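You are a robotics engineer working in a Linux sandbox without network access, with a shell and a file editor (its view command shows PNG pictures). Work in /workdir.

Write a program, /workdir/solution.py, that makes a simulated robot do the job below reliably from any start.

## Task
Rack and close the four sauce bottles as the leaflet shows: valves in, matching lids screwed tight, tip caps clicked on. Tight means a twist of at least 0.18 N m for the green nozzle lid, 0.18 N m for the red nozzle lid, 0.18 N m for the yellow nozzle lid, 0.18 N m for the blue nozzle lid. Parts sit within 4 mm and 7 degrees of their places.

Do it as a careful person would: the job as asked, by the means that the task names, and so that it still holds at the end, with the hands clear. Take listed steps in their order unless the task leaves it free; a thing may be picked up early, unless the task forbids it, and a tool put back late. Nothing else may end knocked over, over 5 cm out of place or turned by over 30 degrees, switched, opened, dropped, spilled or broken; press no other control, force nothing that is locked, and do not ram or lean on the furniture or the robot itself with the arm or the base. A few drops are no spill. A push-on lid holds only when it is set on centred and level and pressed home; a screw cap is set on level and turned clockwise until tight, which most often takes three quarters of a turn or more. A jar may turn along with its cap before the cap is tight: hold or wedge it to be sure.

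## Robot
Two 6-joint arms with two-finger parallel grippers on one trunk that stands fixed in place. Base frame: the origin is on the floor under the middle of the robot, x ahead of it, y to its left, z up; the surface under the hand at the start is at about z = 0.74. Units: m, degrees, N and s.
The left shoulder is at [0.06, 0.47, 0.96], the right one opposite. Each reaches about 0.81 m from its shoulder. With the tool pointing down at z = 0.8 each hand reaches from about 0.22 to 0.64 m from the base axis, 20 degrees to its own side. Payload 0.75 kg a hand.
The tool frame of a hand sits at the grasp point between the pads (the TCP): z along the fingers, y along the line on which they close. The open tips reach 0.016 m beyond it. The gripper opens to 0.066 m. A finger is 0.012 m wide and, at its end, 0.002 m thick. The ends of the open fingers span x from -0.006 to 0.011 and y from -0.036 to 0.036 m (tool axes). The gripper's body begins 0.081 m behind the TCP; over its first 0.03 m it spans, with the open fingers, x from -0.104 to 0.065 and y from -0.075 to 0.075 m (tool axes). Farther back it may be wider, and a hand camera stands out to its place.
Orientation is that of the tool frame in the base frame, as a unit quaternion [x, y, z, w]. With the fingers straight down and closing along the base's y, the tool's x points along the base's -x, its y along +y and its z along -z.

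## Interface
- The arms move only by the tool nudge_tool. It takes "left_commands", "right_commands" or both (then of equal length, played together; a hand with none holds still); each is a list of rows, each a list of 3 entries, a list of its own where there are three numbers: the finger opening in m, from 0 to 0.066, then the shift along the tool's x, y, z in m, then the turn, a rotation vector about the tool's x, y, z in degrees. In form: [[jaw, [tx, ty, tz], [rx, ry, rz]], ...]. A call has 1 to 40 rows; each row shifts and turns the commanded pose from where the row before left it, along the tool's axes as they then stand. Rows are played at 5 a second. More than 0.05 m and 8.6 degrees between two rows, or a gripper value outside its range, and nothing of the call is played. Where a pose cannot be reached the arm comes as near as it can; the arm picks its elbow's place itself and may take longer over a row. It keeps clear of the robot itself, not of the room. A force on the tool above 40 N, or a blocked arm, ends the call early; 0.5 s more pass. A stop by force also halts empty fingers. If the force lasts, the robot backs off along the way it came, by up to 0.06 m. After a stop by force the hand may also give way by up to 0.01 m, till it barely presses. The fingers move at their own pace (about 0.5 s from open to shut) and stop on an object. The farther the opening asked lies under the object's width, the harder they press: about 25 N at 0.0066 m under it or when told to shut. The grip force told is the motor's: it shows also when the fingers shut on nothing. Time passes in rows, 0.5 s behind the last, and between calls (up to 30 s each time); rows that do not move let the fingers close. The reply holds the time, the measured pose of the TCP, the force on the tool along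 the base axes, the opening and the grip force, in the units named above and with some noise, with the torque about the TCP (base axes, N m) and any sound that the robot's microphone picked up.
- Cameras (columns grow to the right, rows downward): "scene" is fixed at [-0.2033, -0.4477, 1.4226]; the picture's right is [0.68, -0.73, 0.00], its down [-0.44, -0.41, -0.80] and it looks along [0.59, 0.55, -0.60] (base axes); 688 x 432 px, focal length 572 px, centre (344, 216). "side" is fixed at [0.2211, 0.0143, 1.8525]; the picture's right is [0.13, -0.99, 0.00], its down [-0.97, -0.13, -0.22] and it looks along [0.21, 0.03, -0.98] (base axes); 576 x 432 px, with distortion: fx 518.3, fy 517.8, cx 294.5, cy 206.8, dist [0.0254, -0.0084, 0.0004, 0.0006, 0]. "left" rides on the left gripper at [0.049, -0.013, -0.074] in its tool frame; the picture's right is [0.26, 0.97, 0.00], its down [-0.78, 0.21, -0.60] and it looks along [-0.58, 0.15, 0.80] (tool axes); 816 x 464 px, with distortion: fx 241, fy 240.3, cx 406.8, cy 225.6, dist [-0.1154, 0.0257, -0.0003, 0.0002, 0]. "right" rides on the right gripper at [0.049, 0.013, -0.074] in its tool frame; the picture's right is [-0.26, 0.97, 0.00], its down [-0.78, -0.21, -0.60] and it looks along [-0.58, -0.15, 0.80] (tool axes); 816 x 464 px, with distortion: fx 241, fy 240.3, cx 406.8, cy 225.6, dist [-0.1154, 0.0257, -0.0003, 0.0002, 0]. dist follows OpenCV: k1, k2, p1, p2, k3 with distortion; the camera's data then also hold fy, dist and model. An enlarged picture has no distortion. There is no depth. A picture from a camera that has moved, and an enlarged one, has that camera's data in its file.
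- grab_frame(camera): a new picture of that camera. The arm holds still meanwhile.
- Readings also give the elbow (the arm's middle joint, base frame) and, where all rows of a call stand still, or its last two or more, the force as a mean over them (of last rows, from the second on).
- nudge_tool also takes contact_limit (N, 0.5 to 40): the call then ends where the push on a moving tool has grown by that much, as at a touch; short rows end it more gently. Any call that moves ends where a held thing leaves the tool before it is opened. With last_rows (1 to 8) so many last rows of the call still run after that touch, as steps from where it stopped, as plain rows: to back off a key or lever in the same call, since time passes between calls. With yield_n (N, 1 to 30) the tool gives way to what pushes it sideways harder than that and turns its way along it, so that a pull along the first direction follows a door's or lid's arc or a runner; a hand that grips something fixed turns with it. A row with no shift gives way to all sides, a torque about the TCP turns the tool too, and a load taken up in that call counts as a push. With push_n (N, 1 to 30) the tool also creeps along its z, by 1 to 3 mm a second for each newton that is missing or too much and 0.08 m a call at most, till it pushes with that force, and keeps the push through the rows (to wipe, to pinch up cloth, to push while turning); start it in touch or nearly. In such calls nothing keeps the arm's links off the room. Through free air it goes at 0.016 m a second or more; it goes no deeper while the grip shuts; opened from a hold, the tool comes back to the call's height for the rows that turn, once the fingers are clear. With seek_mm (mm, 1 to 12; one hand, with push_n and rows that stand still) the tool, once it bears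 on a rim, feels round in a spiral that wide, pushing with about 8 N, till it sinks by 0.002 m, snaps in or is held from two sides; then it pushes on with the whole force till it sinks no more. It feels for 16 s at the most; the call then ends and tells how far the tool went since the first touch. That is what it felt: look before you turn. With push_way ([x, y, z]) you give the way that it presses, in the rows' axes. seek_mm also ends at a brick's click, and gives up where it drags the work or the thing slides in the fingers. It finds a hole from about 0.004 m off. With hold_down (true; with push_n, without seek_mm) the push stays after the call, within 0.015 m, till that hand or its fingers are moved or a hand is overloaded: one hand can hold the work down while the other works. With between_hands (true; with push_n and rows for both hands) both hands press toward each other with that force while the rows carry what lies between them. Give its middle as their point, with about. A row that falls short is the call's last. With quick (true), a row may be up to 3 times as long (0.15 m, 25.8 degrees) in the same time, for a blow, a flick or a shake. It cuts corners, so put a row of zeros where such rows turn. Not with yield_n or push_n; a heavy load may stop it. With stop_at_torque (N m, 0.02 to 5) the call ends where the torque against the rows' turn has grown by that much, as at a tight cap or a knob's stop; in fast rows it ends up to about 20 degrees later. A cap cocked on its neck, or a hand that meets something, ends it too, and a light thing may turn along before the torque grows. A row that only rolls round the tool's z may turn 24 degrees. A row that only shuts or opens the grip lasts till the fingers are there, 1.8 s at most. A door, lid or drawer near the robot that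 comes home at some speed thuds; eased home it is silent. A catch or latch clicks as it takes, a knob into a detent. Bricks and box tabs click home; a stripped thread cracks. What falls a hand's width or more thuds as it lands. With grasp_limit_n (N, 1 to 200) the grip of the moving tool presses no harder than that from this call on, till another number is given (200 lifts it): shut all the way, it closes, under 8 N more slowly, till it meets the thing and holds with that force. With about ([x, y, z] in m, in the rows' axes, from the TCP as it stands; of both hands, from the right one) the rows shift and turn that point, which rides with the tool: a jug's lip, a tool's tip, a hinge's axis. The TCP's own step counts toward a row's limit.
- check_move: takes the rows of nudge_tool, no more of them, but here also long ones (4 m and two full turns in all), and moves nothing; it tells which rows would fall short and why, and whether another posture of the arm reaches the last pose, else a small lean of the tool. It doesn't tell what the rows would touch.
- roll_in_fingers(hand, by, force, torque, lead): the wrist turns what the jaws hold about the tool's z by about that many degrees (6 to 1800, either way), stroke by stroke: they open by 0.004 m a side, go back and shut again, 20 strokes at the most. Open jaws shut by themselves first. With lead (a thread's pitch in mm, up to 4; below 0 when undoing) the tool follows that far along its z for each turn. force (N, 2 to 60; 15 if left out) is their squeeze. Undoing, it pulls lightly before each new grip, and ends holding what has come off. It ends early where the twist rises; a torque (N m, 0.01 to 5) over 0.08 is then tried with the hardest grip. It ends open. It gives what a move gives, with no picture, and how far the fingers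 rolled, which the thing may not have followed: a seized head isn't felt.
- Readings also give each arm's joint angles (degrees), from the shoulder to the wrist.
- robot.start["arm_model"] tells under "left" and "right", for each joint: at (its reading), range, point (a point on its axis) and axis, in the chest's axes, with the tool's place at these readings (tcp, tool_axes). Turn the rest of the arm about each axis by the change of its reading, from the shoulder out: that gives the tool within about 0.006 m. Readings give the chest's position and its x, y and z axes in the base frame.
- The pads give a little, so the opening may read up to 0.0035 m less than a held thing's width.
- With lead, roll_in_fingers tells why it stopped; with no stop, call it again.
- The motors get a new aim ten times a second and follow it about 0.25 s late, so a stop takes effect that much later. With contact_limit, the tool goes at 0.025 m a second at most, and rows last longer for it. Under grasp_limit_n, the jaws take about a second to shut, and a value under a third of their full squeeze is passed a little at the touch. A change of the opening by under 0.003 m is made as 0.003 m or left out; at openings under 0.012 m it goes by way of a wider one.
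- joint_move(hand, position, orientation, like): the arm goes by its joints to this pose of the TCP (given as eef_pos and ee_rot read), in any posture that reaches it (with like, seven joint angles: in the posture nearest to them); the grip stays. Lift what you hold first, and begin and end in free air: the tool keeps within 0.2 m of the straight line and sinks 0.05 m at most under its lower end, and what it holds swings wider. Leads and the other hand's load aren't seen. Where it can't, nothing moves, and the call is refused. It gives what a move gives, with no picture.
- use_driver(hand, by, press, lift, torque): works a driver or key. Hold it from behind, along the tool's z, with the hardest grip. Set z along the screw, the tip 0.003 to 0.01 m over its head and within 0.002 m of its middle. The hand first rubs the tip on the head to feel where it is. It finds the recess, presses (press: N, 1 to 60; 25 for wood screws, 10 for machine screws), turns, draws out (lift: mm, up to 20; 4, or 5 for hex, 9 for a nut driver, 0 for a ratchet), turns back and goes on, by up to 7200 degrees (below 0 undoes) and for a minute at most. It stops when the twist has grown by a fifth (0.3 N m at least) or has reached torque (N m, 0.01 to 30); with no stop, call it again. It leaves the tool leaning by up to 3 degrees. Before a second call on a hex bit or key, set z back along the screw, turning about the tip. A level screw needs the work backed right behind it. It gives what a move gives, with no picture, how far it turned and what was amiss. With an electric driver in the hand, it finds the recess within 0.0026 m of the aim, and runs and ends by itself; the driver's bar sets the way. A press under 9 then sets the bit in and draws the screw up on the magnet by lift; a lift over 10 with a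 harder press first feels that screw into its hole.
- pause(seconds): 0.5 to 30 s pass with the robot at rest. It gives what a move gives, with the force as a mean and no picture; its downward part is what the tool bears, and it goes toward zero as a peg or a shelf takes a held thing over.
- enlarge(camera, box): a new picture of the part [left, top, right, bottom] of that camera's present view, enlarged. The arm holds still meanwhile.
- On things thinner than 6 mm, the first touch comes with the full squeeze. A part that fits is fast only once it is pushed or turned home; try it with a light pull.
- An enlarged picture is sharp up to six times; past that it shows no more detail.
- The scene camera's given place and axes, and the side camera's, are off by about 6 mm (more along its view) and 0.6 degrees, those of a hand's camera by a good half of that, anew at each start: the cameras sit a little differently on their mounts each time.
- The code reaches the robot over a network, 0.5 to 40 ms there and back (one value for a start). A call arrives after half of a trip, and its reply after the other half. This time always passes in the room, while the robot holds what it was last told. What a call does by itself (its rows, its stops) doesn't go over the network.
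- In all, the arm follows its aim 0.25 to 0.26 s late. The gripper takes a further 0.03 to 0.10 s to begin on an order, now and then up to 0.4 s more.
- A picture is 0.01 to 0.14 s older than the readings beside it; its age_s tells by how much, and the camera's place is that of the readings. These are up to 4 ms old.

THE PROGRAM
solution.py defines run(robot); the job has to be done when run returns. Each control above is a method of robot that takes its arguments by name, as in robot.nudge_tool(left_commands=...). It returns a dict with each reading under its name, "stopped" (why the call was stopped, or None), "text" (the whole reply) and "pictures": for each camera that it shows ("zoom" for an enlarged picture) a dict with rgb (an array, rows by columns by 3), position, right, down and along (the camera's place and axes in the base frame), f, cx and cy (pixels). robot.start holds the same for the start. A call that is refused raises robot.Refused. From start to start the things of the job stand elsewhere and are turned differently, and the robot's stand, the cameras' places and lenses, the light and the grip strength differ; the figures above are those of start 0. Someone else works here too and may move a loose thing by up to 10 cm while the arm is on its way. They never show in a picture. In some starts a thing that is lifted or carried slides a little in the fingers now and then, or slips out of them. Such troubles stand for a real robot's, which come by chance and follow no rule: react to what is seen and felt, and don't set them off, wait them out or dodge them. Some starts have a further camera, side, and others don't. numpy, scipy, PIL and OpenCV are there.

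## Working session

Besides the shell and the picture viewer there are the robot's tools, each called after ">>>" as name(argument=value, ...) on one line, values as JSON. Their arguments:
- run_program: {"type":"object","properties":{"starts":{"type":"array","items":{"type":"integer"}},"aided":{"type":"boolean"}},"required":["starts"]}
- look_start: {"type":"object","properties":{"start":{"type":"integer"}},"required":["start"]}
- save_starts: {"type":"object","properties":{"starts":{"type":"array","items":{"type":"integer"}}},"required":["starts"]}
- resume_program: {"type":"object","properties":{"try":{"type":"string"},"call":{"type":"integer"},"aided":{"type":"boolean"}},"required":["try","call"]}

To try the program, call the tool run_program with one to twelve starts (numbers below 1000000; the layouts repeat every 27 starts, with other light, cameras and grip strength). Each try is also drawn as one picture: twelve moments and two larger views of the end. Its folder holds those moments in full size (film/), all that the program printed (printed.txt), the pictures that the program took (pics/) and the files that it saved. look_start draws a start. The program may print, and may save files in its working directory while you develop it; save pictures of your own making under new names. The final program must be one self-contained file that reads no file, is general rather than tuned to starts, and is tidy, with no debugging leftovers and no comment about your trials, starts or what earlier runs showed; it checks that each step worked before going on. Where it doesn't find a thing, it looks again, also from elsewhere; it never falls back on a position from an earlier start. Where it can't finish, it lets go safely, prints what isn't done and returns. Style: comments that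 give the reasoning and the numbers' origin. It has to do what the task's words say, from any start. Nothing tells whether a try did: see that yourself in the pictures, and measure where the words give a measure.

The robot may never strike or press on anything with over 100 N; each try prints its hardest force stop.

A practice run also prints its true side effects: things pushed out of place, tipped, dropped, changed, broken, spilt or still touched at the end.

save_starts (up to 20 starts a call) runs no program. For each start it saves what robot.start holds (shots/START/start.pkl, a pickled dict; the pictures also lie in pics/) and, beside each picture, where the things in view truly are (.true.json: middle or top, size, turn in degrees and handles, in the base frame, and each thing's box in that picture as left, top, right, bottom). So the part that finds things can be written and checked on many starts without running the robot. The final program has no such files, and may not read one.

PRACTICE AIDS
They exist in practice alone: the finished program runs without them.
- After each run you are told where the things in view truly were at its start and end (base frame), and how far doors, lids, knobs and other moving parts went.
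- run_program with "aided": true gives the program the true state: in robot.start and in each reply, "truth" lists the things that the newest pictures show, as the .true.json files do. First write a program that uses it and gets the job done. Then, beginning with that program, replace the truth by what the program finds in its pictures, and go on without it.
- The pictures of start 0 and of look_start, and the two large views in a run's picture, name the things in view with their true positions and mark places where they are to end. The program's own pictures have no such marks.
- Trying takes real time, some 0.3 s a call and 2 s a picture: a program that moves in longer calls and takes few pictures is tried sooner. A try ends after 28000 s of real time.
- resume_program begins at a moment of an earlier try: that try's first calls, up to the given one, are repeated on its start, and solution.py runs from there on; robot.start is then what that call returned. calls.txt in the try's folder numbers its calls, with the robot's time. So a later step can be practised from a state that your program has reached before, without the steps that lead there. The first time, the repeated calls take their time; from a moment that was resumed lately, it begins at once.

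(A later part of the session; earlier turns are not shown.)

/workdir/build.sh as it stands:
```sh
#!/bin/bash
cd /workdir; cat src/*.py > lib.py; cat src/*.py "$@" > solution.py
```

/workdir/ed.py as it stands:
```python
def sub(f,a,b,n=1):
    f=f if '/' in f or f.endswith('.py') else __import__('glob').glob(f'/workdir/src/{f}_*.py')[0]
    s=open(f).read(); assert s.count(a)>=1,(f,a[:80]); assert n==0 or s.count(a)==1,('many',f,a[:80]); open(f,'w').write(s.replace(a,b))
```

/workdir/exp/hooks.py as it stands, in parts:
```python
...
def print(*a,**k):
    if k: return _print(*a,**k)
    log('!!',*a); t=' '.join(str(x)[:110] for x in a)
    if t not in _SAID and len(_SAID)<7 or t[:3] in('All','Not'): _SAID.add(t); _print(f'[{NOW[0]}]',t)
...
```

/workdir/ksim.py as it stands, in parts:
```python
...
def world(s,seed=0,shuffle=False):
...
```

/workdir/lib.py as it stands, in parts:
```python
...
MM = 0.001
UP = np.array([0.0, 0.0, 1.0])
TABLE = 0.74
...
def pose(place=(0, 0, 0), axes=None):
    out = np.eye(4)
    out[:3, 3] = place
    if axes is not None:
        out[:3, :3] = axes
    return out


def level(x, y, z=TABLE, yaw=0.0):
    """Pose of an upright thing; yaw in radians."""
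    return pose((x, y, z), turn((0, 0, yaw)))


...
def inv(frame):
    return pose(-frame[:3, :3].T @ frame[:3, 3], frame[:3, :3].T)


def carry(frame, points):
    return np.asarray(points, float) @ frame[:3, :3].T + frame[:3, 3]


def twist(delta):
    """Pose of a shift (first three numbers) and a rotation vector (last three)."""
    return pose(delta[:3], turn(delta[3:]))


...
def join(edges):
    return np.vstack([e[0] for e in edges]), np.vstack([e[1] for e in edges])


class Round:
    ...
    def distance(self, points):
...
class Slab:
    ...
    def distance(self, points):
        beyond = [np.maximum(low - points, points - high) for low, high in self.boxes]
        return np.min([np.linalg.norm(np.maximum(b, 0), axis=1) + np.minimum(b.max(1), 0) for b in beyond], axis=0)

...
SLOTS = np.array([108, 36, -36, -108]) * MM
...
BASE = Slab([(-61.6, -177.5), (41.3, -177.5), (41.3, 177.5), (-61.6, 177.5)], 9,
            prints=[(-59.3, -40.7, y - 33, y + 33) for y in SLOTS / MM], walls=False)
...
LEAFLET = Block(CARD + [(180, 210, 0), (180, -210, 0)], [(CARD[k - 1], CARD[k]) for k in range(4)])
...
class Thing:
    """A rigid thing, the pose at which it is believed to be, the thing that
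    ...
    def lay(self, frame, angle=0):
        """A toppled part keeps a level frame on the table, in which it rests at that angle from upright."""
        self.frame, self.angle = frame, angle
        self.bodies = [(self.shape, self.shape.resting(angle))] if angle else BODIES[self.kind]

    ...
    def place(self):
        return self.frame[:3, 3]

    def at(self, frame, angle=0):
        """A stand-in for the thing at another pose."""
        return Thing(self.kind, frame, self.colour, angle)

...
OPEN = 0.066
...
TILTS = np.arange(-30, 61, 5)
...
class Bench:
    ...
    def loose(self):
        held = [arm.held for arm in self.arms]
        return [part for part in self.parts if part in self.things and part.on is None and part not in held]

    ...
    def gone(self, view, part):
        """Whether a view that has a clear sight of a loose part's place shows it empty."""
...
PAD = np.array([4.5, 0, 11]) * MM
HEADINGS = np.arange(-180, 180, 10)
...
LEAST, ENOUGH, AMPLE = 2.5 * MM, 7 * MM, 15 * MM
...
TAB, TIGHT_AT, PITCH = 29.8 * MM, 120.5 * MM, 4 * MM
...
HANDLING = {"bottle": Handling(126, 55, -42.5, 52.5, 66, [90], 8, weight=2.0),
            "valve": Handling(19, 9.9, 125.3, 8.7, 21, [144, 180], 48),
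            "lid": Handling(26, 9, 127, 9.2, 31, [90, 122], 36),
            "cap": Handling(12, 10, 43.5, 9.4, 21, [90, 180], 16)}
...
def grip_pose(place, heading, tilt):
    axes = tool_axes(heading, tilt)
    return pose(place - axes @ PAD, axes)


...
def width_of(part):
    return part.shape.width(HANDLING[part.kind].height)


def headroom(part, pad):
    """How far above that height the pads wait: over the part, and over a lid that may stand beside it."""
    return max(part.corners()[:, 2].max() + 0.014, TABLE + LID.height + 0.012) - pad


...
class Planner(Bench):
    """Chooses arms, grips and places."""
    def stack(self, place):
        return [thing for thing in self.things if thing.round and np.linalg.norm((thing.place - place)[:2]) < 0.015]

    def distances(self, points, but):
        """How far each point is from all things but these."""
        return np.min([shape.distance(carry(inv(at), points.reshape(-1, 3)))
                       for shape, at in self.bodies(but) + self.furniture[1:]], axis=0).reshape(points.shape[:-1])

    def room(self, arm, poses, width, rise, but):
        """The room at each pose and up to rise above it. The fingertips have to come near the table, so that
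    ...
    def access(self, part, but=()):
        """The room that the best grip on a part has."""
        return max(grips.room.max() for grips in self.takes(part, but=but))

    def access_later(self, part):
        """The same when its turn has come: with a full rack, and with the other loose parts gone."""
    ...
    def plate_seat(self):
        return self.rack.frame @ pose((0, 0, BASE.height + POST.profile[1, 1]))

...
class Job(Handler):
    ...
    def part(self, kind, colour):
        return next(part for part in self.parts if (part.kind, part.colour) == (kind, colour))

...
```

```bash
cd /workdir && cat > t74.py <<'E'
from ksim import *
C=pickle.load(open('/tmp/sh1.pkl','rb'))+pickle.load(open('/tmp/sh2.pkl','rb'))
print(len(C),sum(c['room']<=0 for c in C))
W={}
def setup(c):
    job=W.get(c['s']) or W.setdefault(c['s'],world(c['s']))
    job.things=[]
    for k,f,b in c['things']:
        t=Thing(k,f); t.bodies=b; t.on=1; job.things.append(t)
    p=job.part(c['kind'],c['colour']); p.lay(level(*c['q'])); p.on=None; job.things.append(p)
    return job,p
def best(job,p,offs,rolls,tilts=TILTS,rise=None):
    G=np.array([grip_pose(np.zeros(3),h,t) for t in tilts for h in HEADINGS])
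    b=(-1,)
    for off in offs:
      for roll in rolls:
        poses=pose(p.place+UP*HANDLING[p.kind].height)@G@pose(PAD)@twist([0,0,0,0,0,np.radians(roll)])@pose(-PAD+[0,off,0])
        w=width_of(p)+2*abs(off)
        for arm in job.arms:
            r=job.room(arm,poses,w,headroom(p,TABLE+HANDLING[p.kind].height) if rise is None else rise,[p])
            k=r.argmax(); b=max(b,(round(r[k]*1000,1),off,roll,tilts[k//36],HEADINGS[k%36]))
    return b
if __name__=='__main__':
  for c in C[int(sys.argv[1])::2]:
    if c['room']>0: continue
    job,p=setup(c); nb=sum(t.kind=='bottle' for t in job.things)
    o=(OPEN-0.014-width_of(p))/2
    print(c['s'],c['kind'],'src',(c['src'][:2]*1000).round(),'rel',(c['rel'][:2]*1000).round(),'nb',nb,'reach',round(min(np.linalg.norm((c['q']-a.chain.shoulder)[:2]) for a in job.arms),3),'leaf',round(LEAFLET.distance(carry(inv(job.leaflet.frame),[c['q']]))[0]*1000),'room',round(c['room']*1000,1),
      '| off',best(job,p,[-o,o],[0])[0],'| roll',best(job,p,[0],[-40,-20,20,40])[0],'| both',best(job,p,[-o,o],[-40,-20,20,40])[0],flush=True)
E
export OMP_NUM_THREADS=1; python3 t74.py 0 > /tmp/k1.txt 2>&1 & python3 t74.py 1 > /tmp/k2.txt 2>&1; wait; cat /tmp/k1.txt /tmp/k2.txt | sort -n | sed 's/np.float64//g' | cut -c1-170 | awk 'NR%2==1'
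```

```text
0 lid src [ 127. -309.] rel [ 210. -270.] nb 4 reach 0.751 leaf 40 room -10.1 | off -1 | roll -1 | both -1
0 lid src [ 127. -309.] rel [ 218. -302.] nb 4 reach 0.749 leaf 69 room -10.7 | off -1 | roll -1 | both -1
0 valve src [207. 373.] rel [248. 324.] nb 4 reach 0.759 leaf 126 room -10.3 | off -1 | roll -1 | both -1
0 valve src [207. 373.] rel [256. 332.] nb 4 reach 0.766 leaf 136 room -13.6 | off -1 | roll -1 | both -1
0 valve src [207. 373.] rel [271. 341.] nb 4 reach 0.779 leaf 148 room -25.1 | off -1 | roll -1 | both -1
0 valve src [207. 373.] rel [296. 373.] nb 4 reach 0.801 leaf 184 room -28.0 | off -1 | roll -1 | both -1
4 lid src [ 125. -316.] rel [ 195. -263.] nb 4 reach 0.752 leaf 45 room -11.8 | off -1 | roll -1 | both -1
4 lid src [ 125. -316.] rel [ 219. -317.] nb 4 reach 0.76 leaf 96 room -12.2 | off -1 | roll -1 | both -1
6 cap src [  91. -140.] rel [ 75. -80.] nb 4 reach 0.64 leaf 84 room -6.9 | off -1 | roll -1 | both -1
6 cap src [  91. -140.] rel [ 78. -59.] nb 4 reach 0.656 leaf 81 room -10.5 | off -1 | roll -1 | both -1
6 cap src [  91. -140.] rel [ 90. -71.] nb 4 reach 0.657 leaf 71 room -10.0 | off -1 | roll 1.1 | both -1
6 lid src [ 210. -263.] rel [ 297. -236.] nb 4 reach 0.75 leaf 56 room -11.0 | off 0.4 | roll -1 | both 0.6
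7 cap src [  86. -134.] rel [ 59. -47.] nb 4 reach 0.675 leaf 63 room -10.1 | off -1 | roll -1 | both -1
7 cap src [  86. -134.] rel [ 82. -45.] nb 4 reach 0.694 leaf 44 room -10.6 | off -1 | roll -1 | both -1
7 cap src [  86. -134.] rel [106. -82.] nb 4 reach 0.688 leaf 17 room -9.6 | off -1 | roll -1 | both 1.2
8 cap src [ 90. 140.] rel [107.  42.] nb 4 reach 0.676 leaf 27 room -3.4 | off -1 | roll 1.2 | both 0.1
8 cap src [ 90. 140.] rel [69. 71.] nb 4 reach 0.628 leaf 60 room -7.4 | off -1 | roll -1 | both -1
8 cap src [ 90. 140.] rel [77. 72.] nb 4 reach 0.633 leaf 54 room -0.2 | off -1 | roll 0.1 | both -0.7
8 lid src [  90. -117.] rel [ 89. -51.] nb 4 reach 0.637 leaf 41 room -1.4 | off 1.5 | roll 4.5 | both 4.2
8 valve src [ 253. -252.] rel [ 329. -232.] nb 4 reach 0.765 leaf 41 room -14.6 | off -1 | roll -1 | both -1
8 valve src [ 253. -252.] rel [ 347. -234.] nb 4 reach 0.782 leaf 43 room -25.9 | off -1 | roll -1 | both -1
9 cap src [ 87. -84.] rel [ 90. -24.] nb 4 reach 0.648 leaf 61 room -10.2 | off 0.3 | roll -0.3 | both 2.8
9 cap src [ 87. -84.] rel [102.  -0.] nb 4 reach 0.673 leaf 51 room -4.1 | off -0.9 | roll -1 | both 1.0
9 cap src [ 87. -84.] rel [80. 10.] nb 4 reach 0.664 leaf 70 room -10.9 | off -1 | roll -1 | both -1
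9 cap src [ 87. -84.] rel [97.  3.] nb 4 reach 0.671 leaf 55 room -9.8 | off 0.6 | roll -1 | both 1.8
11 cap src [ 90. 190.] rel [115. 105.] nb 4 reach 0.688 leaf 66 room -5.0 | off 2.1 | roll 1.2 | both 3.2
11 cap src [92. 58.] rel [124. -12.] nb 0 reach 0.757 leaf 44 room -11.4 | off -1 | roll -1 | both -1
11 cap src [92. 58.] rel [133.  27.] nb 0 reach 0.742 leaf 42 room -10.4 | off -1 | roll -1 | both -1
11 cap src [92. 58.] rel [142.  23.] nb 0 reach 0.752 leaf 33 room -11.1 | off -1 | roll -1 | both -1
11 cap src [92. 58.] rel [163.  11.] nb 0 reach 0.776 leaf 14 room -26.3 | off -1 | roll -1 | both -1
11 cap src [92. 58.] rel [174. 106.] nb 0 reach 0.741 leaf 16 room -10.4 | off -1 | roll -1 | both -1
11 valve src [  99. -171.] rel [  94. -112.] nb 4 reach 0.714 leaf 57 room -10.4 | off -1 | roll -1 | both -1
11 valve src [  99. -171.] rel [ 127. -129.] nb 4 reach 0.733 leaf 27 room -4.5 | off -1 | roll 1.4 | both 0.1
11 valve src [  99. -171.] rel [ 87. -79.] nb 4 reach 0.727 leaf 68 room -10.4 | off -1 | roll -1 | both -1
11 valve src [  99. -171.] rel [ 93. -86.] nb 4 reach 0.729 leaf 61 room -11.8 | off -1 | roll -1 | both -1
11 valve src [  99. -171.] rel [111. -98.] nb 4 reach 0.737 leaf 44 room -10.4 | off -1 | roll -1 | both -1
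12 lid src [ 155. -303.] rel [ 167. -209.] nb 4 reach 0.758 leaf 32 room -12.4 | off -1 | roll -1 | both -1
12 lid src [ 155. -303.] rel [ 192. -246.] nb 4 reach 0.764 leaf 57 room -13.9 | off -1 | roll -1 | both -1
12 lid src [ 155. -303.] rel [ 205. -229.] nb 4 reach 0.783 leaf 42 room -25.2 | off -1 | roll -1 | both -1
12 lid src [ 155. -303.] rel [ 205. -295.] nb 4 reach 0.757 leaf 107 room -10.3 | off -1 | roll -1 | both -1
12 lid src [ 155. -303.] rel [ 217. -277.] nb 4 reach 0.776 leaf 91 room -25.0 | off -1 | roll -1 | both -1
12 lid src [ 155. -303.] rel [ 230. -272.] nb 4 reach 0.789 leaf 89 room -27.1 | off -1 | roll -1 | both -1
12 lid src [ 155. -303.] rel [ 246. -276.] nb 4 reach 0.803 leaf 96 room -29.4 | off -1 | roll -1 | both -1
13 cap src [122.  35.] rel [ 59. -41.] nb 4 reach 0.645 leaf 93 room -10.3 | off -1 | roll -1 | both -1
13 cap src [122.  35.] rel [ 74. -37.] nb 4 reach 0.659 leaf 79 room -10.0 | off -1 | roll -1 | both -1
13 cap src [122.  35.] rel [ 89. -26.] nb 4 reach 0.677 leaf 66 room -10.2 | off -1 | roll -1 | both -1
13 cap src [122.  35.] rel [ 94. -31.] nb 4 reach 0.678 leaf 62 room -11.9 | off -1 | roll -1 | both -1
13 cap src [122.  35.] rel [110. -33.] nb 4 reach 0.688 leaf 48 room -2.8 | off 4.0 | roll -0.2 | both 4.6
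13 cap src [122.  35.] rel [125. -19.] nb 4 reach 0.707 leaf 34 room -5.6 | off -0.2 | roll 2.2 | both -0.1
13 cap src [122.  35.] rel [65. 72.] nb 4 reach 0.602 leaf 81 room -3.7 | off -1 | roll -0.4 | both -1
13 valve src [ 104. -129.] rel [ 74. -83.] nb 4 reach 0.628 leaf 82 room -0.8 | off -1 | roll 0.0 | both 1.4
13 valve src [ 104. -129.] rel [106. -58.] nb 4 reach 0.669 leaf 53 room -0.3 | off 6.2 | roll 5.2 | both 6.9
13 valve src [ 104. -129.] rel [112. -43.] nb 4 reach 0.683 leaf 46 room -1.5 | off 3.7 | roll 5.1 | both 5.6
14 lid src [ 157. -312.] rel [ 231. -280.] nb 4 reach 0.757 leaf 52 room -12.5 | off -1 | roll -1 | both -1
16 cap src [ 101. -331.] rel [ 182. -337.] nb 4 reach 0.745 leaf 151 room -12.5 | off -1 | roll -1 | both 0.5
16 valve src [  96. -275.] rel [ 169. -221.] nb 4 reach 0.76 leaf 38 room -10.6 | off -1 | roll -1 | both -1
16 valve src [  96. -275.] rel [ 178. -234.] nb 4 reach 0.764 leaf 50 room -11.9 | off -1 | roll -1 | both -1
16 valve src [  96. -275.] rel [ 182. -259.] nb 4 reach 0.761 leaf 74 room -10.1 | off -1 | roll -1 | both -1
16 valve src [  96. -275.] rel [ 183. -281.] nb 4 reach 0.757 leaf 95 room -11.1 | off -1 | roll -1 | both -1
17 cap src [  20. -230.] rel [  60. -159.] nb 4 reach 0.631 leaf 115 room -2.1 | off -1.0 | roll 2.7 | both 6.8
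17 cap src [  78. -125.] rel [ 156. -120.] nb 0 reach 0.733 leaf 29 room -10.1 | off 1.1 | roll -1 | both 1.5
17 cap src [  78. -125.] rel [164. -75.] nb 0 reach 0.762 leaf 17 room -12.9 | off -1 | roll -1 | both -1
19 lid src [ 178. -249.] rel [ 273. -248.] nb 4 reach 0.751 leaf 52 room -10.5 | off -1 | roll -1 | both -1
19 valve src [  95. -158.] rel [ 85. -62.] nb 4 reach 0.646 leaf 81 room -8.4 | off -1 | roll -1 | both -1
19 valve src [  95. -158.] rel [100. -70.] nb 4 reach 0.655 leaf 68 room -6.3 | off -0.1 | roll 0.4 | both 2.9
19 valve src [ 82. 181.] rel [ 92. 110.] nb 4 reach 0.694 leaf 74 room -5.7 | off -1 | roll -1 | both 2.9
19 valve src [ 82. 181.] rel [95. 93.] nb 4 reach 0.707 leaf 71 room -10.8 | off -1 | roll -1 | both -1
20 cap src [  70. -135.] rel [ 65. -54.] nb 0 reach 0.74 leaf 35 room -11.0 | off -1 | roll -1 | both -1
20 cap src [  70. -135.] rel [ 67. -62.] nb 0 reach 0.737 leaf 34 room -10.7 | off -1 | roll -1 | both -1
20 cap src [  70. -135.] rel [ 74. -66.] nb 0 reach 0.741 leaf 27 room -10.7 | off -1 | roll -1 | both -1
20 cap src [  70. -135.] rel [ 77. -61.] nb 0 reach 0.746 leaf 25 room -10.0 | off -1 | roll -1 | both -1
20 cap src [  70. -135.] rel [ 86. -64.] nb 0 reach 0.751 leaf 18 room -11.0 | off -1 | roll -1 | both -1
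20 cap src [  70. -135.] rel [ 88. -75.] nb 0 reach 0.748 leaf 15 room -10.4 | off -1 | roll -1 | both -1
20 lid src [ 166. -288.] rel [ 186. -335.] nb 4 reach 0.748 leaf 145 room -11.1 | off -1 | roll -1 | both 0.1
20 lid src [ 166. -288.] rel [ 213. -270.] nb 4 reach 0.788 leaf 79 room -25.5 | off -1 | roll -1 | both -1
20 lid src [ 166. -288.] rel [ 231. -230.] nb 4 reach 0.816 leaf 39 room -29.3 | off -1 | roll -1 | both -1
20 lid src [ 166. -288.] rel [ 237. -231.] nb 4 reach 0.821 leaf 40 room -31.5 | off -1 | roll -1 | both -1
20 lid src [ 166. -288.] rel [ 240. -337.] nb 4 reach 0.8 leaf 146 room -26.8 | off -1 | roll -1 | both -1
21 cap src [107.  46.] rel [ 63. -11.] nb 4 reach 0.596 leaf 105 room -8.1 | off -1 | roll -1 | both -1
21 cap src [107.  46.] rel [ 75. -15.] nb 4 reach 0.608 leaf 94 room -10.1 | off -1 | roll 0.9 | both 2.2
21 cap src [107.  46.] rel [65.  8.] nb 4 reach 0.586 leaf 102 room -3.2 | off -1 | roll -1 | both -1
22 cap src [  98. -146.] rel [ 81. -74.] nb 4 reach 0.671 leaf 39 room -11.4 | off -1 | roll -1 | both -1
22 cap src [  98. -146.] rel [ 86. -89.] nb 4 reach 0.675 leaf 37 room -9.7 | off -1 | roll 1.9 | both 1.3
23 cap src [  71. -147.] rel [ 66. -59.] nb 4 reach 0.681 leaf 60 room -10.8 | off -1 | roll -1 | both -1
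23 cap src [  71. -147.] rel [ 90. -56.] nb 4 reach 0.701 leaf 40 room -11.1 | off -1 | roll -1 | both -1
23 cap src [  71. -147.] rel [ 93. -80.] nb 4 reach 0.689 leaf 37 room -10.7 | off -1 | roll -1 | both -1
23 cap src [  71. -147.] rel [101. -80.] nb 4 reach 0.696 leaf 30 room -10.7 | off -1 | roll -1 | both -1
23 cap src [  71. -147.] rel [107. -67.] nb 4 reach 0.708 leaf 25 room -10.1 | off -1 | roll -1 | both -1
24 valve src [ 207. -296.] rel [ 257. -315.] nb 4 reach 0.742 leaf 83 room -11.1 | off -1 | roll -1 | both -1
24 valve src [ 207. -296.] rel [ 268. -311.] nb 4 reach 0.754 leaf 78 room -10.6 | off -1 | roll -1 | both -1
24 valve src [ 207. -296.] rel [ 274. -293.] nb 4 reach 0.764 leaf 59 room -15.1 | off -1 | roll -1 | both -1
24 valve src [ 207. -296.] rel [ 284. -275.] nb 4 reach 0.779 leaf 41 room -26.2 | off -1 | roll -1 | both -1
24 valve src [ 207. -296.] rel [ 288. -266.] nb 4 reach 0.785 leaf 32 room -26.1 | off -1 | roll -1 | both -1
25 lid src [ 167. -264.] rel [ 217. -254.] nb 4 reach 0.753 leaf 95 room -15.4 | off -1 | roll -1 | both -1
25 lid src [ 167. -264.] rel [ 220. -204.] nb 4 reach 0.771 leaf 44 room -14.2 | off -1 | roll -1 | both -1
25 lid src [ 167. -264.] rel [ 228. -224.] nb 4 reach 0.772 leaf 63 room -15.4 | off -1 | roll -1 | both -1
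25 lid src [ 167. -264.] rel [ 234. -198.] nb 4 reach 0.786 leaf 37 room -25.3 | off -1 | roll -1 | both -1
25 lid src [ 167. -264.] rel [ 242. -282.] nb 4 reach 0.771 leaf 120 room -13.9 | off -1 | roll -1 | both -1
25 lid src [ 167. -264.] rel [ 249. -246.] nb 4 reach 0.786 leaf 84 room -25.3 | off -1 | roll -1 | both -1
26 cap src [  29. -196.] rel [  61. -116.] nb 4 reach 0.647 leaf 25 room -8.9 | off -1 | roll -1 | both -1
26 cap src [  29. -196.] rel [  62. -135.] nb 4 reach 0.637 leaf 24 room -5.1 | off -1 | roll -1 | both -1
258 201
```

```bash
cd /workdir && cat > t75.py <<'E'
from t74 import *
import collections
R=collections.Counter()
for c in C[int(sys.argv[1])::2]:
    if c['room']>0: continue
    job,p=setup(c); nb=sum(t.kind=='bottle' for t in job.things)
    reach=min(np.linalg.norm((c['q']-a.chain.shoulder)[:2]) for a in job.arms)
    if abs(c['rel'][1])>0.2 or nb==0: R['far' if nb else 'early']+=1; continue
    stacks=[job.stack(carry(job.rack.frame,(0,y,0))) for y in SLOTS]
    res=[]
    for n in (1,2,4):
        res.append(max(job.access(p,sum(cmb,[])) for cmb in itertools.combinations(stacks,n)))
    plate=[t for t in job.things if t.kind=='plate']
    free=job.access(p,sum(stacks,[])+plate)
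    print(c['s'],c['kind'],(c['rel'][:2]*1000).round(),round(reach,3),(np.array(res)*1000).round(1),round(free*1000,1))
    R['one' if res[0]>LEAST else 'two' if res[1]>LEAST else 'four' if res[2]>LEAST else 'little' if res[2]>0 else 'none']+=1
print(R)
E
export OMP_NUM_THREADS=1; python3 t75.py 0 > /tmp/k1.txt 2>&1 & python3 t75.py 1 > /tmp/k2.txt 2>&1; wait; cat /tmp/k1.txt /tmp/k2.txt | sort -n | sed 's/np.float64//g' | cut -c1-170 | awk 'NR%2==1 || /Counter/'
```

```text
Counter({'far': 40, 'none': 28, 'early': 12, 'two': 10, 'one': 9, 'little': 4})
Counter({'far': 41, 'none': 24, 'early': 13, 'little': 8, 'one': 7, 'two': 5})
6 cap [ 61. -57.] 0.645 [-10.1 -10.1 -10.1] 13.7
6 cap [ 78. -50.] 0.662 [-9.2 -9.2 -9.2] 12.3
6 cap [ 81. -48.] 0.665 [-6.7 -6.7 -6.7] 12.0
6 cap [101. -59.] 0.673 [3.7 4.  4. ] 11.0
7 cap [ 59. -47.] 0.675 [-10.1 -10.1 -10.1] 10.7
7 cap [ 82. -45.] 0.694 [-10.6 -10.6 -10.6] 8.6
7 cap [106. -82.] 0.688 [3.1 3.1 3.1] 8.2
8 cap [107.  42.] 0.676 [5.5 7.  7. ] 10.5
8 cap [69. 71.] 0.628 [-6.6 -3.3 -3.3] 15.0
8 cap [77. 72.] 0.633 [-0.2  3.4  3.4] 15.0
8 lid [ 89. -51.] 0.637 [ 4.2  6.8 11. ] 15.0
9 cap [ 66. -15.] 0.637 [-9.  -8.6 -8.6] 14.1
9 cap [ 96. -13.] 0.66 [3.2 4.3 4.3] 11.2
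9 cap [66.  9.] 0.654 [-10. -10. -10.] 12.3
9 cap [95. -3.] 0.666 [2.9 2.9 2.9] 11.1
11 cap [ 94. 117.] 0.664 [0.  3.3 3.3] 11.6
11 valve [  76. -107.] 0.702 [-8.4 -8.4 -8.4] 8.0
11 valve [ 126. -123.] 0.735 [1.4 1.4 1.4] 2.2
11 valve [ 86. -87.] 0.723 [-11.3 -11.3 -11.3] 4.8
11 valve [ 89. -79.] 0.729 [-11.1 -11.1 -11.1] 3.4
11 valve [ 97. -86.] 0.731 [-11.9 -11.9 -11.9] 3.0
11 valve [125. -97.] 0.749 [-10.3 -10.3 -10.3] -10.3
13 cap [ 59. -41.] 0.645 [-10.3 -10.3 -10.3] 13.5
13 cap [ 74. -37.] 0.659 [-10. -10. -10.] 12.2
13 cap [ 89. -26.] 0.677 [-4.8 -2.5 -2.5] 10.4
13 cap [ 94. -31.] 0.678 [-1.   1.6  1.6] 10.2
13 cap [110. -33.] 0.688 [1.3 6.3 6.3] 8.4
13 cap [125. -19.] 0.707 [1.8 3.8 3.8] 6.7
13 cap [65. 72.] 0.602 [-3.5  3.2  3.2] 15.0
13 valve [ 74. -83.] 0.628 [-0.8  3.2  3.2] 15.0
13 valve [106. -58.] 0.669 [9.2 9.5 9.5] 11.5
13 valve [112. -43.] 0.683 [5.7 9.1 9.1] 10.0
17 cap [  62. -165.] 0.629 [-1.1 -1.1 -1.1] 15.0
19 valve [ 80. 120.] 0.678 [-0.8 -0.8 -0.8] 11.7
19 valve [ 92. 110.] 0.694 [-4.2 -3.4 -3.4] 9.5
19 valve [100. -70.] 0.655 [ 7.3 10.7 10.7] 13.3
19 valve [95. 93.] 0.707 [-5.3 -5.3 -5.3] 7.6
21 cap [ 74. -13.] 0.607 [1.1 6.1 6.1] 15.0
21 cap [ 99. -27.] 0.635 [ 8.6  9.3 11.4] 14.0
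22 cap [ 81. -74.] 0.671 [-7.9 -5.5 -5.5] 10.4
22 cap [ 86. -89.] 0.675 [0.2 0.2 0.2] 9.8
23 cap [ 66. -59.] 0.681 [-10.8 -10.8 -10.8] 9.2
23 cap [ 90. -56.] 0.701 [-11.1 -11.1 -11.1] 6.7
23 cap [ 93. -80.] 0.689 [-6.8 -4.  -4. ] 8.5
23 cap [101. -80.] 0.696 [-5.6 -5.6 -5.6] 7.5
23 cap [107. -67.] 0.708 [-5.6 -5.6 -5.6] 5.3
26 cap [  61. -116.] 0.647 [-8.9 -8.9 -8.9] 12.5
26 cap [  62. -135.] 0.637 [-5.1 -5.1 -5.1] 14.3
258 201
```

```bash
cd /workdir && cat > t76.py <<'E'
from ksim import *
n=0;z=0;m=0
for seed in (0,1,2):
  for s in range(int(sys.argv[1]),27,2):
    job=world(s,seed,seed>0)
    for p in job.loose():
        if not p.round: continue
        rel=p.place-job.rack.place; zone=rel[0]>0 and abs(rel[1])<0.22
        a,b=job.access_later(p),job.access(p,job.loose())
        old=a<min(ENOUGH,b)-2*MM
        z+=zone; m+=old
        if old and not zone or (zone and not old and seed==0): print(seed,s,p.name,(rel[:2]*1000).round(),'later',round(a*1000,1),'now',round(b*1000,1),'zone' if zone else 'OUTSIDE')
    n+=1
print(n,z,m)
E
export OMP_NUM_THREADS=1; python3 t76.py 0 > /tmp/k1.txt 2>&1 & python3 t76.py 1 > /tmp/k2.txt 2>&1; wait; cat /tmp/k1.txt /tmp/k2.txt
```

```text
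0 2 red cap [ 110. -197.] later 14.1 now 14.1 zone
0 6 green cap [  91. -140.] later 15.0 now 15.0 zone
0 8 blue lid [  90. -117.] later 12.4 now 15.0 zone
0 10 blue lid [ 119. -186.] later 15.0 now 15.0 zone
0 22 blue cap [  98. -146.] later 13.2 now 13.2 zone
0 26 yellow cap [  29. -196.] later 12.5 now 12.9 zone
42 24 9
0 5 blue lid [  92. -211.] later 15.0 now 15.0 zone
0 7 green lid [ 147. -213.] later 14.0 now 14.0 zone
0 7 red cap [  86. -134.] later 6.9 now 14.2 zone
0 9 red cap [ 87. -84.] later 7.5 now 15.0 zone
0 11 valve [  99. -171.] later 10.0 now 10.0 zone
0 13 valve [ 104. -129.] later 15.0 now 15.0 zone
0 13 yellow cap [122.  35.] later 6.6 now 11.3 zone
0 19 valve [ 82. 181.] later 14.8 now 14.8 zone
0 19 valve [  95. -158.] later 15.0 now 15.0 zone
0 21 red cap [107.  46.] later 11.8 now 15.0 zone
0 23 yellow cap [  71. -147.] later 5.9 now 11.8 zone
39 41 11
```

```bash
cd /workdir && cat > t77.py <<'E'
from ksim import *
for s in map(int,sys.argv[1:]):
    job=world(s); job.things=[job.rack,job.leaflet]
    for kind in ('cap','lid'):
        p=job.part(kind,'red'); print(s,kind,job.rack.place[:2].round(2))
        for x in (0.12,0.08,0.04,0,-0.04,-0.09,-0.11,-0.14,-0.18,-0.23):
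            row=[]
            for y in np.arange(0.36,-0.33,-0.04):
                q=job.rack.place+(x,y,0); p.frame=level(*q)
                if job.distances(np.array([q+UP*0.005]),[p])[0]-p.shape.radius<0.02: row.append('  .'); continue
                row.append('%3d'%max(-9,round(1000*job.access_later(p))))
            print('%5.2f'%x,''.join(row))
E
export OMP_NUM_THREADS=1; python3 t77.py 20 3 > /tmp/k1.txt 2>&1 & python3 t77.py 21 10 > /tmp/k2.txt 2>&1; wait; paste /tmp/k1.txt /tmp/k2.txt
```

```text
20 cap [ 0.61 -0.01]	21 cap [0.45 0.1 ]
 0.12  11 10  9  .  .  .  .  .  .  .  .  .  .  .  .  5  7  9	 0.12  15 15 15 15 15 15 15 15 13  9  7  0  9 13 15 15 15 15
 0.08  15 15 14 12  9  0 -9 -9  .  .  .  .  .  .  . 11 13 14	 0.08  15 15 15 15 15 15 13  8  3  0 -9 -9  2 15 15 15 15 15
 0.04  15 15 15 15  .  .  .  .  .  .  .  .  .  .  . 15 15 15	 0.04  15 15 15 15  .  .  .  .  .  .  .  .  .  .  . 15 15 15
 0.00  15 15 15 15  .  .  .  .  .  .  .  .  .  .  . 15 15 15	 0.00  15 15 15 15  .  .  .  .  .  .  .  .  .  .  . 15 15 15
-0.04  15 15 15 15  .  .  .  .  .  .  .  .  .  .  . 15 15 15	-0.04  15 15 15 15  .  .  .  .  .  .  .  .  .  .  . 15 15 15
-0.09  15 15 15 15 15 15 15 15 15 13 14  .  .  . 15 15 15 15	-0.09  15 15 15 15 14 13 14 14 15 15 15  .  .  . 15 15 15 15
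-0.11  15 15 15 15 15 15 15 15 15 15 15 15 15 15 15 15 15 15	-0.11  15 15 15 15 15 15 15 15 15 15 15 15 15 15 15 15 15 15
-0.14  15 15 15 15 15 15 15 15 15 15 15 15 15 15 15 15 15 15	-0.14  15 15 15 15 15 15 15 15 15 15 15 15 15 15 15 15 15 15
-0.18  15 15 15 15 15 15 15 15 15 15 15 15 15 15 15 15 15 15	-0.18  15 15 15 15 15 15 15 15 15 15 15 15 15 15 15 15 15 15
-0.23  15 15 15 15 15 15 15 15 15 15 15 15 15 15 15 15 15 15	-0.23  14 15 15 15 15 15 15 15 15 15 15 15 15 15 15 15 15 15
20 lid [ 0.61 -0.01]	21 lid [0.45 0.1 ]
 0.12  12 12 10  .  .  .  .  .  .  .  .  .  .  .  .  7  9 10	 0.12  15 15 15  .  . 15 15 15 15 10  8  3 10 14 15 15 15 15
 0.08  15 15 15  .  .  .  .  .  .  .  .  .  .  .  . 12 14 15	 0.08  15 15 15 15  .  .  .  .  .  .  .  .  .  . 15 15 15 15
 0.04  15 15 15 15  .  .  .  .  .  .  .  .  .  .  . 15 15 15	 0.04  15 15 15 15  .  .  .  .  .  .  .  .  .  .  . 15 15 15
 0.00  15 15 15 15  .  .  .  .  .  .  .  .  .  .  . 15 15 15	 0.00  15 15 15 15  .  .  .  .  .  .  .  .  .  .  . 15 15 15
-0.04  15 15 15 15  .  .  .  .  .  .  .  .  .  .  . 15 15 15	-0.04  15 15 15 15  .  .  .  .  .  .  .  .  .  .  . 15 15 15
-0.09  15 15 15 15  .  .  .  .  .  .  .  .  .  .  . 15 15 15	-0.09  15 15 15 15  .  .  .  .  .  .  .  .  .  .  . 15 15 15
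-0.11  15 15 15 15 15 15 15 15 15 15 15 15 15 15 15 15 15 15	-0.11  15 15 15 15 15 15 15 15 15 15 15 15 15 15 15 15 15 15
-0.14  15 15 15 15 15 15 15 15 15 15 15 15 15 15 15 15 15 15	-0.14  15 15 15 15 15 15 15 15 15 15 15 15 15 15 15 15 15 15
-0.18  15 15 15 15 15 15 15 15 15 15 15 15 15 15 15 15 15 15	-0.18  15 15 15 15 15 15 15 15 15 15 15 15 15 15 15 15 15 15
-0.23  15 15 15 15 15 15 15 15 15 15 15 15 15 15 15 15 15 15	-0.23  15 15 15 15 15 15 15 15 15 15 15 15 15 15 15 15 15 15
3 cap [ 0.46 -0.05]	10 cap [ 0.55 -0.12]
 0.12  15 15 15 15 15 15 11  1 -3  7 10 14 15 15  .  . 15 15	 0.12  13  .  .  .  .  .  .  .  .  .  .  .  . 13 14 15 15 15
 0.08  15 15 15 15 15 15  5 -8 -9 -8 -5  6 10 15 15 15 15 15	 0.08  15 15  .  .  .  .  .  .  .  .  .  .  . 12 15 15 15 15
 0.04  15 15 15 15  .  .  .  .  .  .  .  .  .  .  . 15 15 15	 0.04  15 15 15 15  .  .  .  .  .  .  .  .  .  .  . 15 15 15
 0.00  15 15 15 15  .  .  .  .  .  .  .  .  .  .  . 15 15 15	 0.00  15 15 15 15  .  .  .  .  .  .  .  .  .  .  . 15 15 15
-0.04  15 15 15 15  .  .  .  .  .  .  .  .  .  .  . 15 15 15	-0.04  15 15 15 15  .  .  .  .  .  .  .  .  .  .  . 15 15 15
-0.09  15 15 15 15 15  .  .  . 15 15 15 15 15 14 15 15 15 15	-0.09  15 15 15 15 15  .  .  . 15 15 15 14 15 14 15 15 15 15
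-0.11  15 15 15 15 15 15 15 15 15 15 15 15 15 15 15 15 15 15	-0.11  15 15 15 15 15 15 15 15 15 15 15 15 15 15 15 15 15 15
-0.14  15 15 15 15 15 15 15 15 15 15 15 15 15 15 15 15 15 15	-0.14  15 15 15 15 15 15 15 15 15 15 15 15 15 15 15 15 15 15
-0.18  15 15 15 15 15 15 15 15 15 15 15 15 15 15 15 15 15 15	-0.18  15 15 15 15 15 15 15 15 15 15 15 15 15 15 15 15 15 15
-0.23  15 15 15 15 15 15 15 15 15 15 15 15 15 15 15 15 15 15	-0.23  15 15 15 15 15 15 15 15 15 15 15 15 15 15 15 15 15 15
3 lid [ 0.46 -0.05]	10 lid [ 0.55 -0.12]
 0.12  15 15 15 15 15 15 13  6  3  9 11  .  .  .  .  .  . 15	 0.12  13  .  .  .  .  .  .  .  .  .  .  .  .  . 15 15 15 15
 0.08  15 15 15 15 15  .  .  .  .  .  .  .  .  .  . 15  . 15	 0.08  15  .  .  .  .  .  .  .  .  .  .  .  .  .  . 15 15 15
 0.04  15 15 15 15  .  .  .  .  .  .  .  .  .  .  . 15 15 15	 0.04  15  .  .  .  .  .  .  .  .  .  .  .  .  .  . 15 15 15
 0.00  15 15 15 15  .  .  .  .  .  .  .  .  .  .  . 15 15 15	 0.00  15 15 15 15  .  .  .  .  .  .  .  .  .  .  . 15 15 15
-0.04  15 15 15 15  .  .  .  .  .  .  .  .  .  .  . 15 15 15	-0.04  15 15 15 15  .  .  .  .  .  .  .  .  .  .  . 15 15 15
-0.09  15 15 15 15  .  .  .  .  .  .  .  .  .  .  . 15 15 15	-0.09  15 15 15 15  .  .  .  .  .  .  .  .  .  .  . 15 15 15
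-0.11  15 15 15 15 15 15 15 15 15 15 15 15 15 15 15 15 15 15	-0.11  15 15 15 15 15 15 15 15 15 15 15 15 15 15 15 15 15 15
-0.14  15 15 15 15 15 15 15 15 15 15 15 15 15 15 15 15 15 15	-0.14  15 15 15 15 15 15 15 15 15 15 15 15 15 15 15 15 15 15
-0.18  15 15 15 15 15 15 15 15 15 15 15 15 15 15 15 15 15 15	-0.18  15 15 15 15 15 15 15 15 15 15 15 15 15 15 15 15 15 15
-0.23  15 15 15 15 15 15 15 15 15 15 15 15 15 15 15 15 15 15	-0.23  15 15 15 15 15 15 15 15 15 15 15 15 15 15 15 15 15 15
```

```bash
cd /workdir && python3 - <<'E'
from ed import sub
sub('h','''    def access_later(self, part):
        """The same when its turn has come: with a full rack, and with the other loose parts gone."""
        seat, now = self.plate_seat(), self.things
        stacks = [("bottle", 0), ("lid", TIGHT_AT)][:1 + (part.kind in ("lid", "cap"))]
        self.things = [self.rack, self.leaflet, self.plate.at(seat)] + [
            Thing(kind, self.rack.frame @ pose((0, y, BASE.height + z))) for kind, z in stacks for y in SLOTS]
        room, self.things = self.access(part), now
        return room
''','''    def behind(self, places):
        """Which places lie behind the rack, or by less than 0.04 m past its
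        ends. Once it is full, a hand has little room there or none."""
        x, y, _ = (places - self.rack.place).T
        return (x > 0) & (np.abs(y) < BASE.outline[:, 1].max() + 0.04)
''')
sub('h','''        grid = grid + self.rack.place * [1, 1, 0] + UP * TABLE
''','''        grid = grid + self.rack.place * [1, 1, 0] + UP * TABLE
        grid = grid[~self.behind(grid)]
''')
sub('h','''helps = self.access_later(part) > ENOUGH and room_without(others) >= wanted''','''helps = self.access(part, self.loose()) > ENOUGH and room_without(others) >= wanted''')
sub('i','''        """Bring forward the parts that no hand will get at once the bottles stand before them."""
        for part in self.loose():
            if part.round and self.access_later(part) < min(ENOUGH, self.access(part, self.loose())) - 2 * MM:
''','''        """Bring forward the parts behind the rack while a hand can still reach over it."""
        for part in self.loose():
            if part.round and not part.angle and self.behind(part.place):
''')
E
grep -n "access_later\|TIGHT_AT" src/*.py; ./build.sh; export OMP_NUM_THREADS=1; python3 t73.py /tmp/sh1.pkl 0 1 2 3 4 5 6 7 8 9 10 11 12 13 > /tmp/k1.txt 2>&1 & python3 t73.py /tmp/sh2.pkl 14 15 16 17 18 19 20 21 22 23 24 25 26 > /tmp/k2.txt 2>&1; wait; cat /tmp/k1.txt /tmp/k2.txt | cut -c1-200
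```

```text
src/h_work.py:11:TAB, TIGHT_AT, PITCH = 29.8 * MM, 120.5 * MM, 4 * MM
src/i_job.py:533:        tight = TABLE + BASE.height + TIGHT_AT
0 [0.56 0.04] P(no room | one move) 0.024 cpu 26 []
1 [0.44 0.04] P(no room | one move) 0.0 cpu 34 []
2 [0.51 0.04] P(no room | one move) 0.002 cpu 36 []
3 [ 0.46 -0.05] P(no room | one move) 0.0 cpu 42 []
4 [0.57 0.04] P(no room | one move) 0.008 cpu 33 []
5 [0.46 0.09] P(no room | one move) 0.0 cpu 42 []
6 [0.46 0.03] P(no room | one move) 0.0 cpu 32 []
7 [0.5  0.03] P(no room | one move) 0.002 cpu 35 []
8 [ 0.46 -0.01] P(no room | one move) 0.008 cpu 35 []
9 [ 0.46 -0.02] P(no room | one move) 0.0 cpu 34 []
10 [ 0.55 -0.12] P(no room | one move) 0.0 cpu 32 []
11 [0.55 0.05] P(no room | one move) 0.019 cpu 24 []
12 [0.56 0.09] P(no room | one move) 0.027 cpu 29 []
13 [0.46 0.02] P(no room | one move) 0.0 cpu 32 []
14 [ 0.57 -0.02] P(no room | one move) 0.006 cpu 31 []
15 [ 0.51 -0.11] P(no room | one move) 0.0 cpu 35 []
16 [ 0.61 -0.01] P(no room | one move) 0.017 cpu 30 []
17 [ 0.56 -0.03] P(no room | one move) 0.013 cpu 30 []
18 [0.5  0.03] P(no room | one move) 0.0 cpu 34 []
19 [ 0.52 -0.06] P(no room | one move) 0.002 cpu 31 []
20 [ 0.61 -0.01] P(no room | one move) 0.038 cpu 32 []
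21 [0.45 0.1 ] P(no room | one move) 0.002 cpu 37 []
22 [0.47 0.08] P(no room | one move) 0.0 cpu 37 []
23 [0.52 0.02] P(no room | one move) 0.0 cpu 29 []
24 [0.52 0.04] P(no room | one move) 0.025 cpu 26 []
25 [ 0.57 -0.01] P(no room | one move) 0.025 cpu 29 []
26 [0.52 0.03] P(no room | one move) 0.002 cpu 29 []
```

```bash
cd /workdir && export OMP_NUM_THREADS=1; (SEED=3 SHUF=1 DROP=0.06 python3 ksim.py 0 2 4 6 8 10 12 14 16 18 20 22 24 26) > /tmp/k1.txt 2>&1 & (SEED=3 SHUF=1 DROP=0.06 python3 ksim.py 1 3 5 7 9 11 13 15 17 19 21 23 25) > /tmp/k2.txt 2>&1; wait; cat /tmp/k1.txt /tmp/k2.txt | sed 's/tilt.*\/[0-9]* //' | cut -c1-330
```

```text
0 [0.56 0.04] OK cpu 18 calls 640 s 1415 moves 23 low [('red cap', 0.8)] [('yellow bottle', 90)] 
2 [0.51 0.04] OK cpu 14 calls 583 s 1202 moves 18 low []  
4 [0.57 0.04] OK cpu 17 calls 655 s 1413 moves 23 low []  
6 [0.46 0.03] OK cpu 27 calls 619 s 1268 moves 22 low [] [('valve', 180)] 
8 [ 0.46 -0.01] OK cpu 23 calls 613 s 1187 moves 22 low [] [('blue cap', 90)] 
10 [ 0.55 -0.12] OK cpu 18 calls 611 s 1258 moves 20 low []  
12 [0.56 0.09] FAIL 14 cpu 17 calls 479 s 1046 moves 17 low []  ['no hand has room for the green lid']
14 [ 0.57 -0.02] OK cpu 37 calls 704 s 1558 moves 29 low [] [('green cap', 90), ('green bottle', 90), ('yellow cap', 180)] 
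16 [ 0.61 -0.01] FAIL 13 cpu 19 calls 572 s 1264 moves 22 low [] [('yellow bottle', 90), ('yellow bottle', 90)] ['no hand has room for the valve']
18 [0.5  0.03] OK cpu 19 calls 627 s 1289 moves 23 low [] [('green bottle', 90)] 
20 [ 0.61 -0.01] FAIL 14 cpu 17 calls 574 s 1256 moves 22 low [('red cap', 3.5)]  ['no hand has room for the blue lid']
22 [0.47 0.08] OK cpu 34 calls 643 s 1302 moves 24 low [] [('valve', 180), ('green lid', 122)] 
24 [0.52 0.04] OK cpu 21 calls 619 s 1264 moves 23 low []  
26 [0.52 0.03] OK cpu 32 calls 633 s 1345 moves 22 low [] [('green lid', 122), ('green lid', 122)] 
1 [0.44 0.04] OK cpu 15 calls 585 s 1165 moves 19 low []  
3 [ 0.46 -0.05] OK cpu 35 calls 656 s 1331 moves 25 low [] [('blue bottle', 90), ('blue lid', 122), ('blue cap', 90)] 
5 [0.46 0.09] OK cpu 34 calls 657 s 1293 moves 26 low [] [('green bottle', 90), ('blue cap', 90)] 
7 [0.5  0.03] OK cpu 18 calls 608 s 1233 moves 21 low []  
9 [ 0.46 -0.02] OK cpu 16 calls 587 s 1173 moves 19 low []  ['the left arm finds no free way to [0.338 0.145 0.789]']
11 [0.55 0.05] OK cpu 56 calls 757 s 1675 moves 34 low [] [('blue bottle', 90), ('valve', 144), ('valve', 144), ('valve', 180), ('yellow cap', 90)] 
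13 [0.46 0.02] OK cpu 15 calls 558 s 1123 moves 16 low []  
15 [ 0.51 -0.11] OK cpu 20 calls 589 s 1194 moves 20 low []  
17 [ 0.56 -0.03] OK cpu 38 calls 700 s 1554 moves 28 low [] [('blue bottle', 90), ('blue lid', 122), ('blue cap', 90)] 
19 [ 0.52 -0.06] FAIL 14 cpu 82 calls 538 s 1089 moves 24 low [] [('green lid', 90), ('yellow cap', 180)] ['no hand can stand the green lid up']
21 [0.45 0.1 ] OK cpu 30 calls 635 s 1295 moves 24 low [] [('red cap', 90)] 
23 [0.52 0.02] OK cpu 16 calls 601 s 1265 moves 20 low []  
25 [ 0.57 -0.01] OK cpu 15 calls 633 s 1391 moves 22 low []  
```

```bash
cd /workdir && export OMP_NUM_THREADS=1; python3 - <<'E' &
from ksim import *
for s in (12,16,20):
    job=world(s,3,True)
    print(s,[(p.name,round(min(np.linalg.norm((p.place-a.chain.shoulder)[:2]) for a in job.arms),3)) for p in job.loose() if p.round and job.access(p,job.loose())<=0])
E
SEED=3 SHUF=1 DROP=0.06 python3 ksim.py 19 | grep -A3 -B1 "DROP" | cut -c1-200; wait; cat t64.py | cut -c1-220
```

```text
12 [('green lid', np.float64(0.787))]
16 [('valve', np.float64(0.769))]
20 [('blue lid', np.float64(0.769))]
('green lid', 'r', 55, 55, 0, 13.8) [ 646. -398.  740.] [515.  46. 910.]
DROP ('green lid', 90) [ 0.665 -0.112  0.74 ] -115
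slip
no hand can stand the green lid up
no hand can stand the green lid up
--
('yellow cap', 'r', 20, 20, 0, 15.0) [ 500. -361.  740.] [520. -97. 935.]
DROP ('yellow cap', 180) [ 0.513 -0.287  0.74 ] -118
slip
('yellow cap', 'r', 55, -35, 180, 5.4) [ 513. -287.  740.] [ 531. -307.  754.]
('yellow cap', 'r', -20, 54, 90, 13.7) [ 540. -310.  740.] [ 539. -316.  762.]
# righting success over random drops
from ksim import *
import lib,os
from ksim import world
def staged(s,kind,seed):
    job=world(s,seed); rng=job.rng
    seat=job.plate_seat(); job.join_plate()
    for k in KINDS[1:KINDS.index(kind)+1]:
        n=4 if k!=kind else rng.integers(4)
        for c in ORDER[:n]:
            p=next(p for p in job.loose() if p.kind==k and p.colour in (c,'orange')); car,st=job.carrier(k,c)
            p.frame=level(*carry(car.frame,st)-UP*0.0065*(k=='lid')); p.on=car
    c=ORDER[n]; p=next(p for p in job.loose() if p.kind==kind and p.colour in (c,'orange')); car,st=job.carrier(kind,c)
    a,b=p.place,carry(car.frame,st); c=a+(b-a)*rng.uniform(0.1,0.9)
    for k in range(500):
        t=p.at(level(*(c[:2]+rng.normal(0,0.03+k*2e-4,2)),yaw=rng.uniform(0,6.3)),rng.choice(HANDLING[p.kind].rests))
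        if t.place[0]>job.rack.place[0]-0.26 and t.place[1]>job.rack.place[1]-0.36 and job.distances(carry(t.placed()[0][1],p.shape.skin),[p]).min()>0.001 and job.distances(t.place[None]+UP*0.005,[p]).min()>0.006: break
    if t.place[0]>job.rack.place[0]+0.03 and abs(t.place[1]-job.rack.place[1])<0.2: return staged(s,kind,seed+1000)
    if os.environ.get('WALL') and t.angle==90: t=p.at(job.rack.frame@level(-0.0621-np.sqrt(p.shape.radius**2-max(0,p.shape.radius-0.009)**2),rng.uniform(-.17,.17),0,np.pi/2*rng.choice([-1,1])),90)
    p.lay(t.frame,t.angle); return job,p
if __name__=='__main__':
  for seed in range(int(sys.argv[1]),int(sys.argv[2])):
    s=seed%27; kind=KINDS[1+seed%4]; job,p=staged(s,kind,seed); info=(seed,p.name,int(p.angle),(p.place[:2]*1000).round().tolist(),'rel',((p.place-job.rack.place)[:2]*1000).round().tolist(),'yaw',round(np.degrees(yaw_of(
    job.work=lambda: job.stand_up(p); t0=time.time()
    S=dry(job)
    print('OK  ' if not p.angle and p in job.things else 'FAIL',*info,len(S.moves),[m[5] for m in S.moves],round(time.time()-t0),[b.strip().split('\n')[-1][-60:] for b in S.bad],flush=True)
```

```bash
cd /workdir
./build.sh exp/devwrap.py exp/hooks.py
```

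```text
(no output)
```

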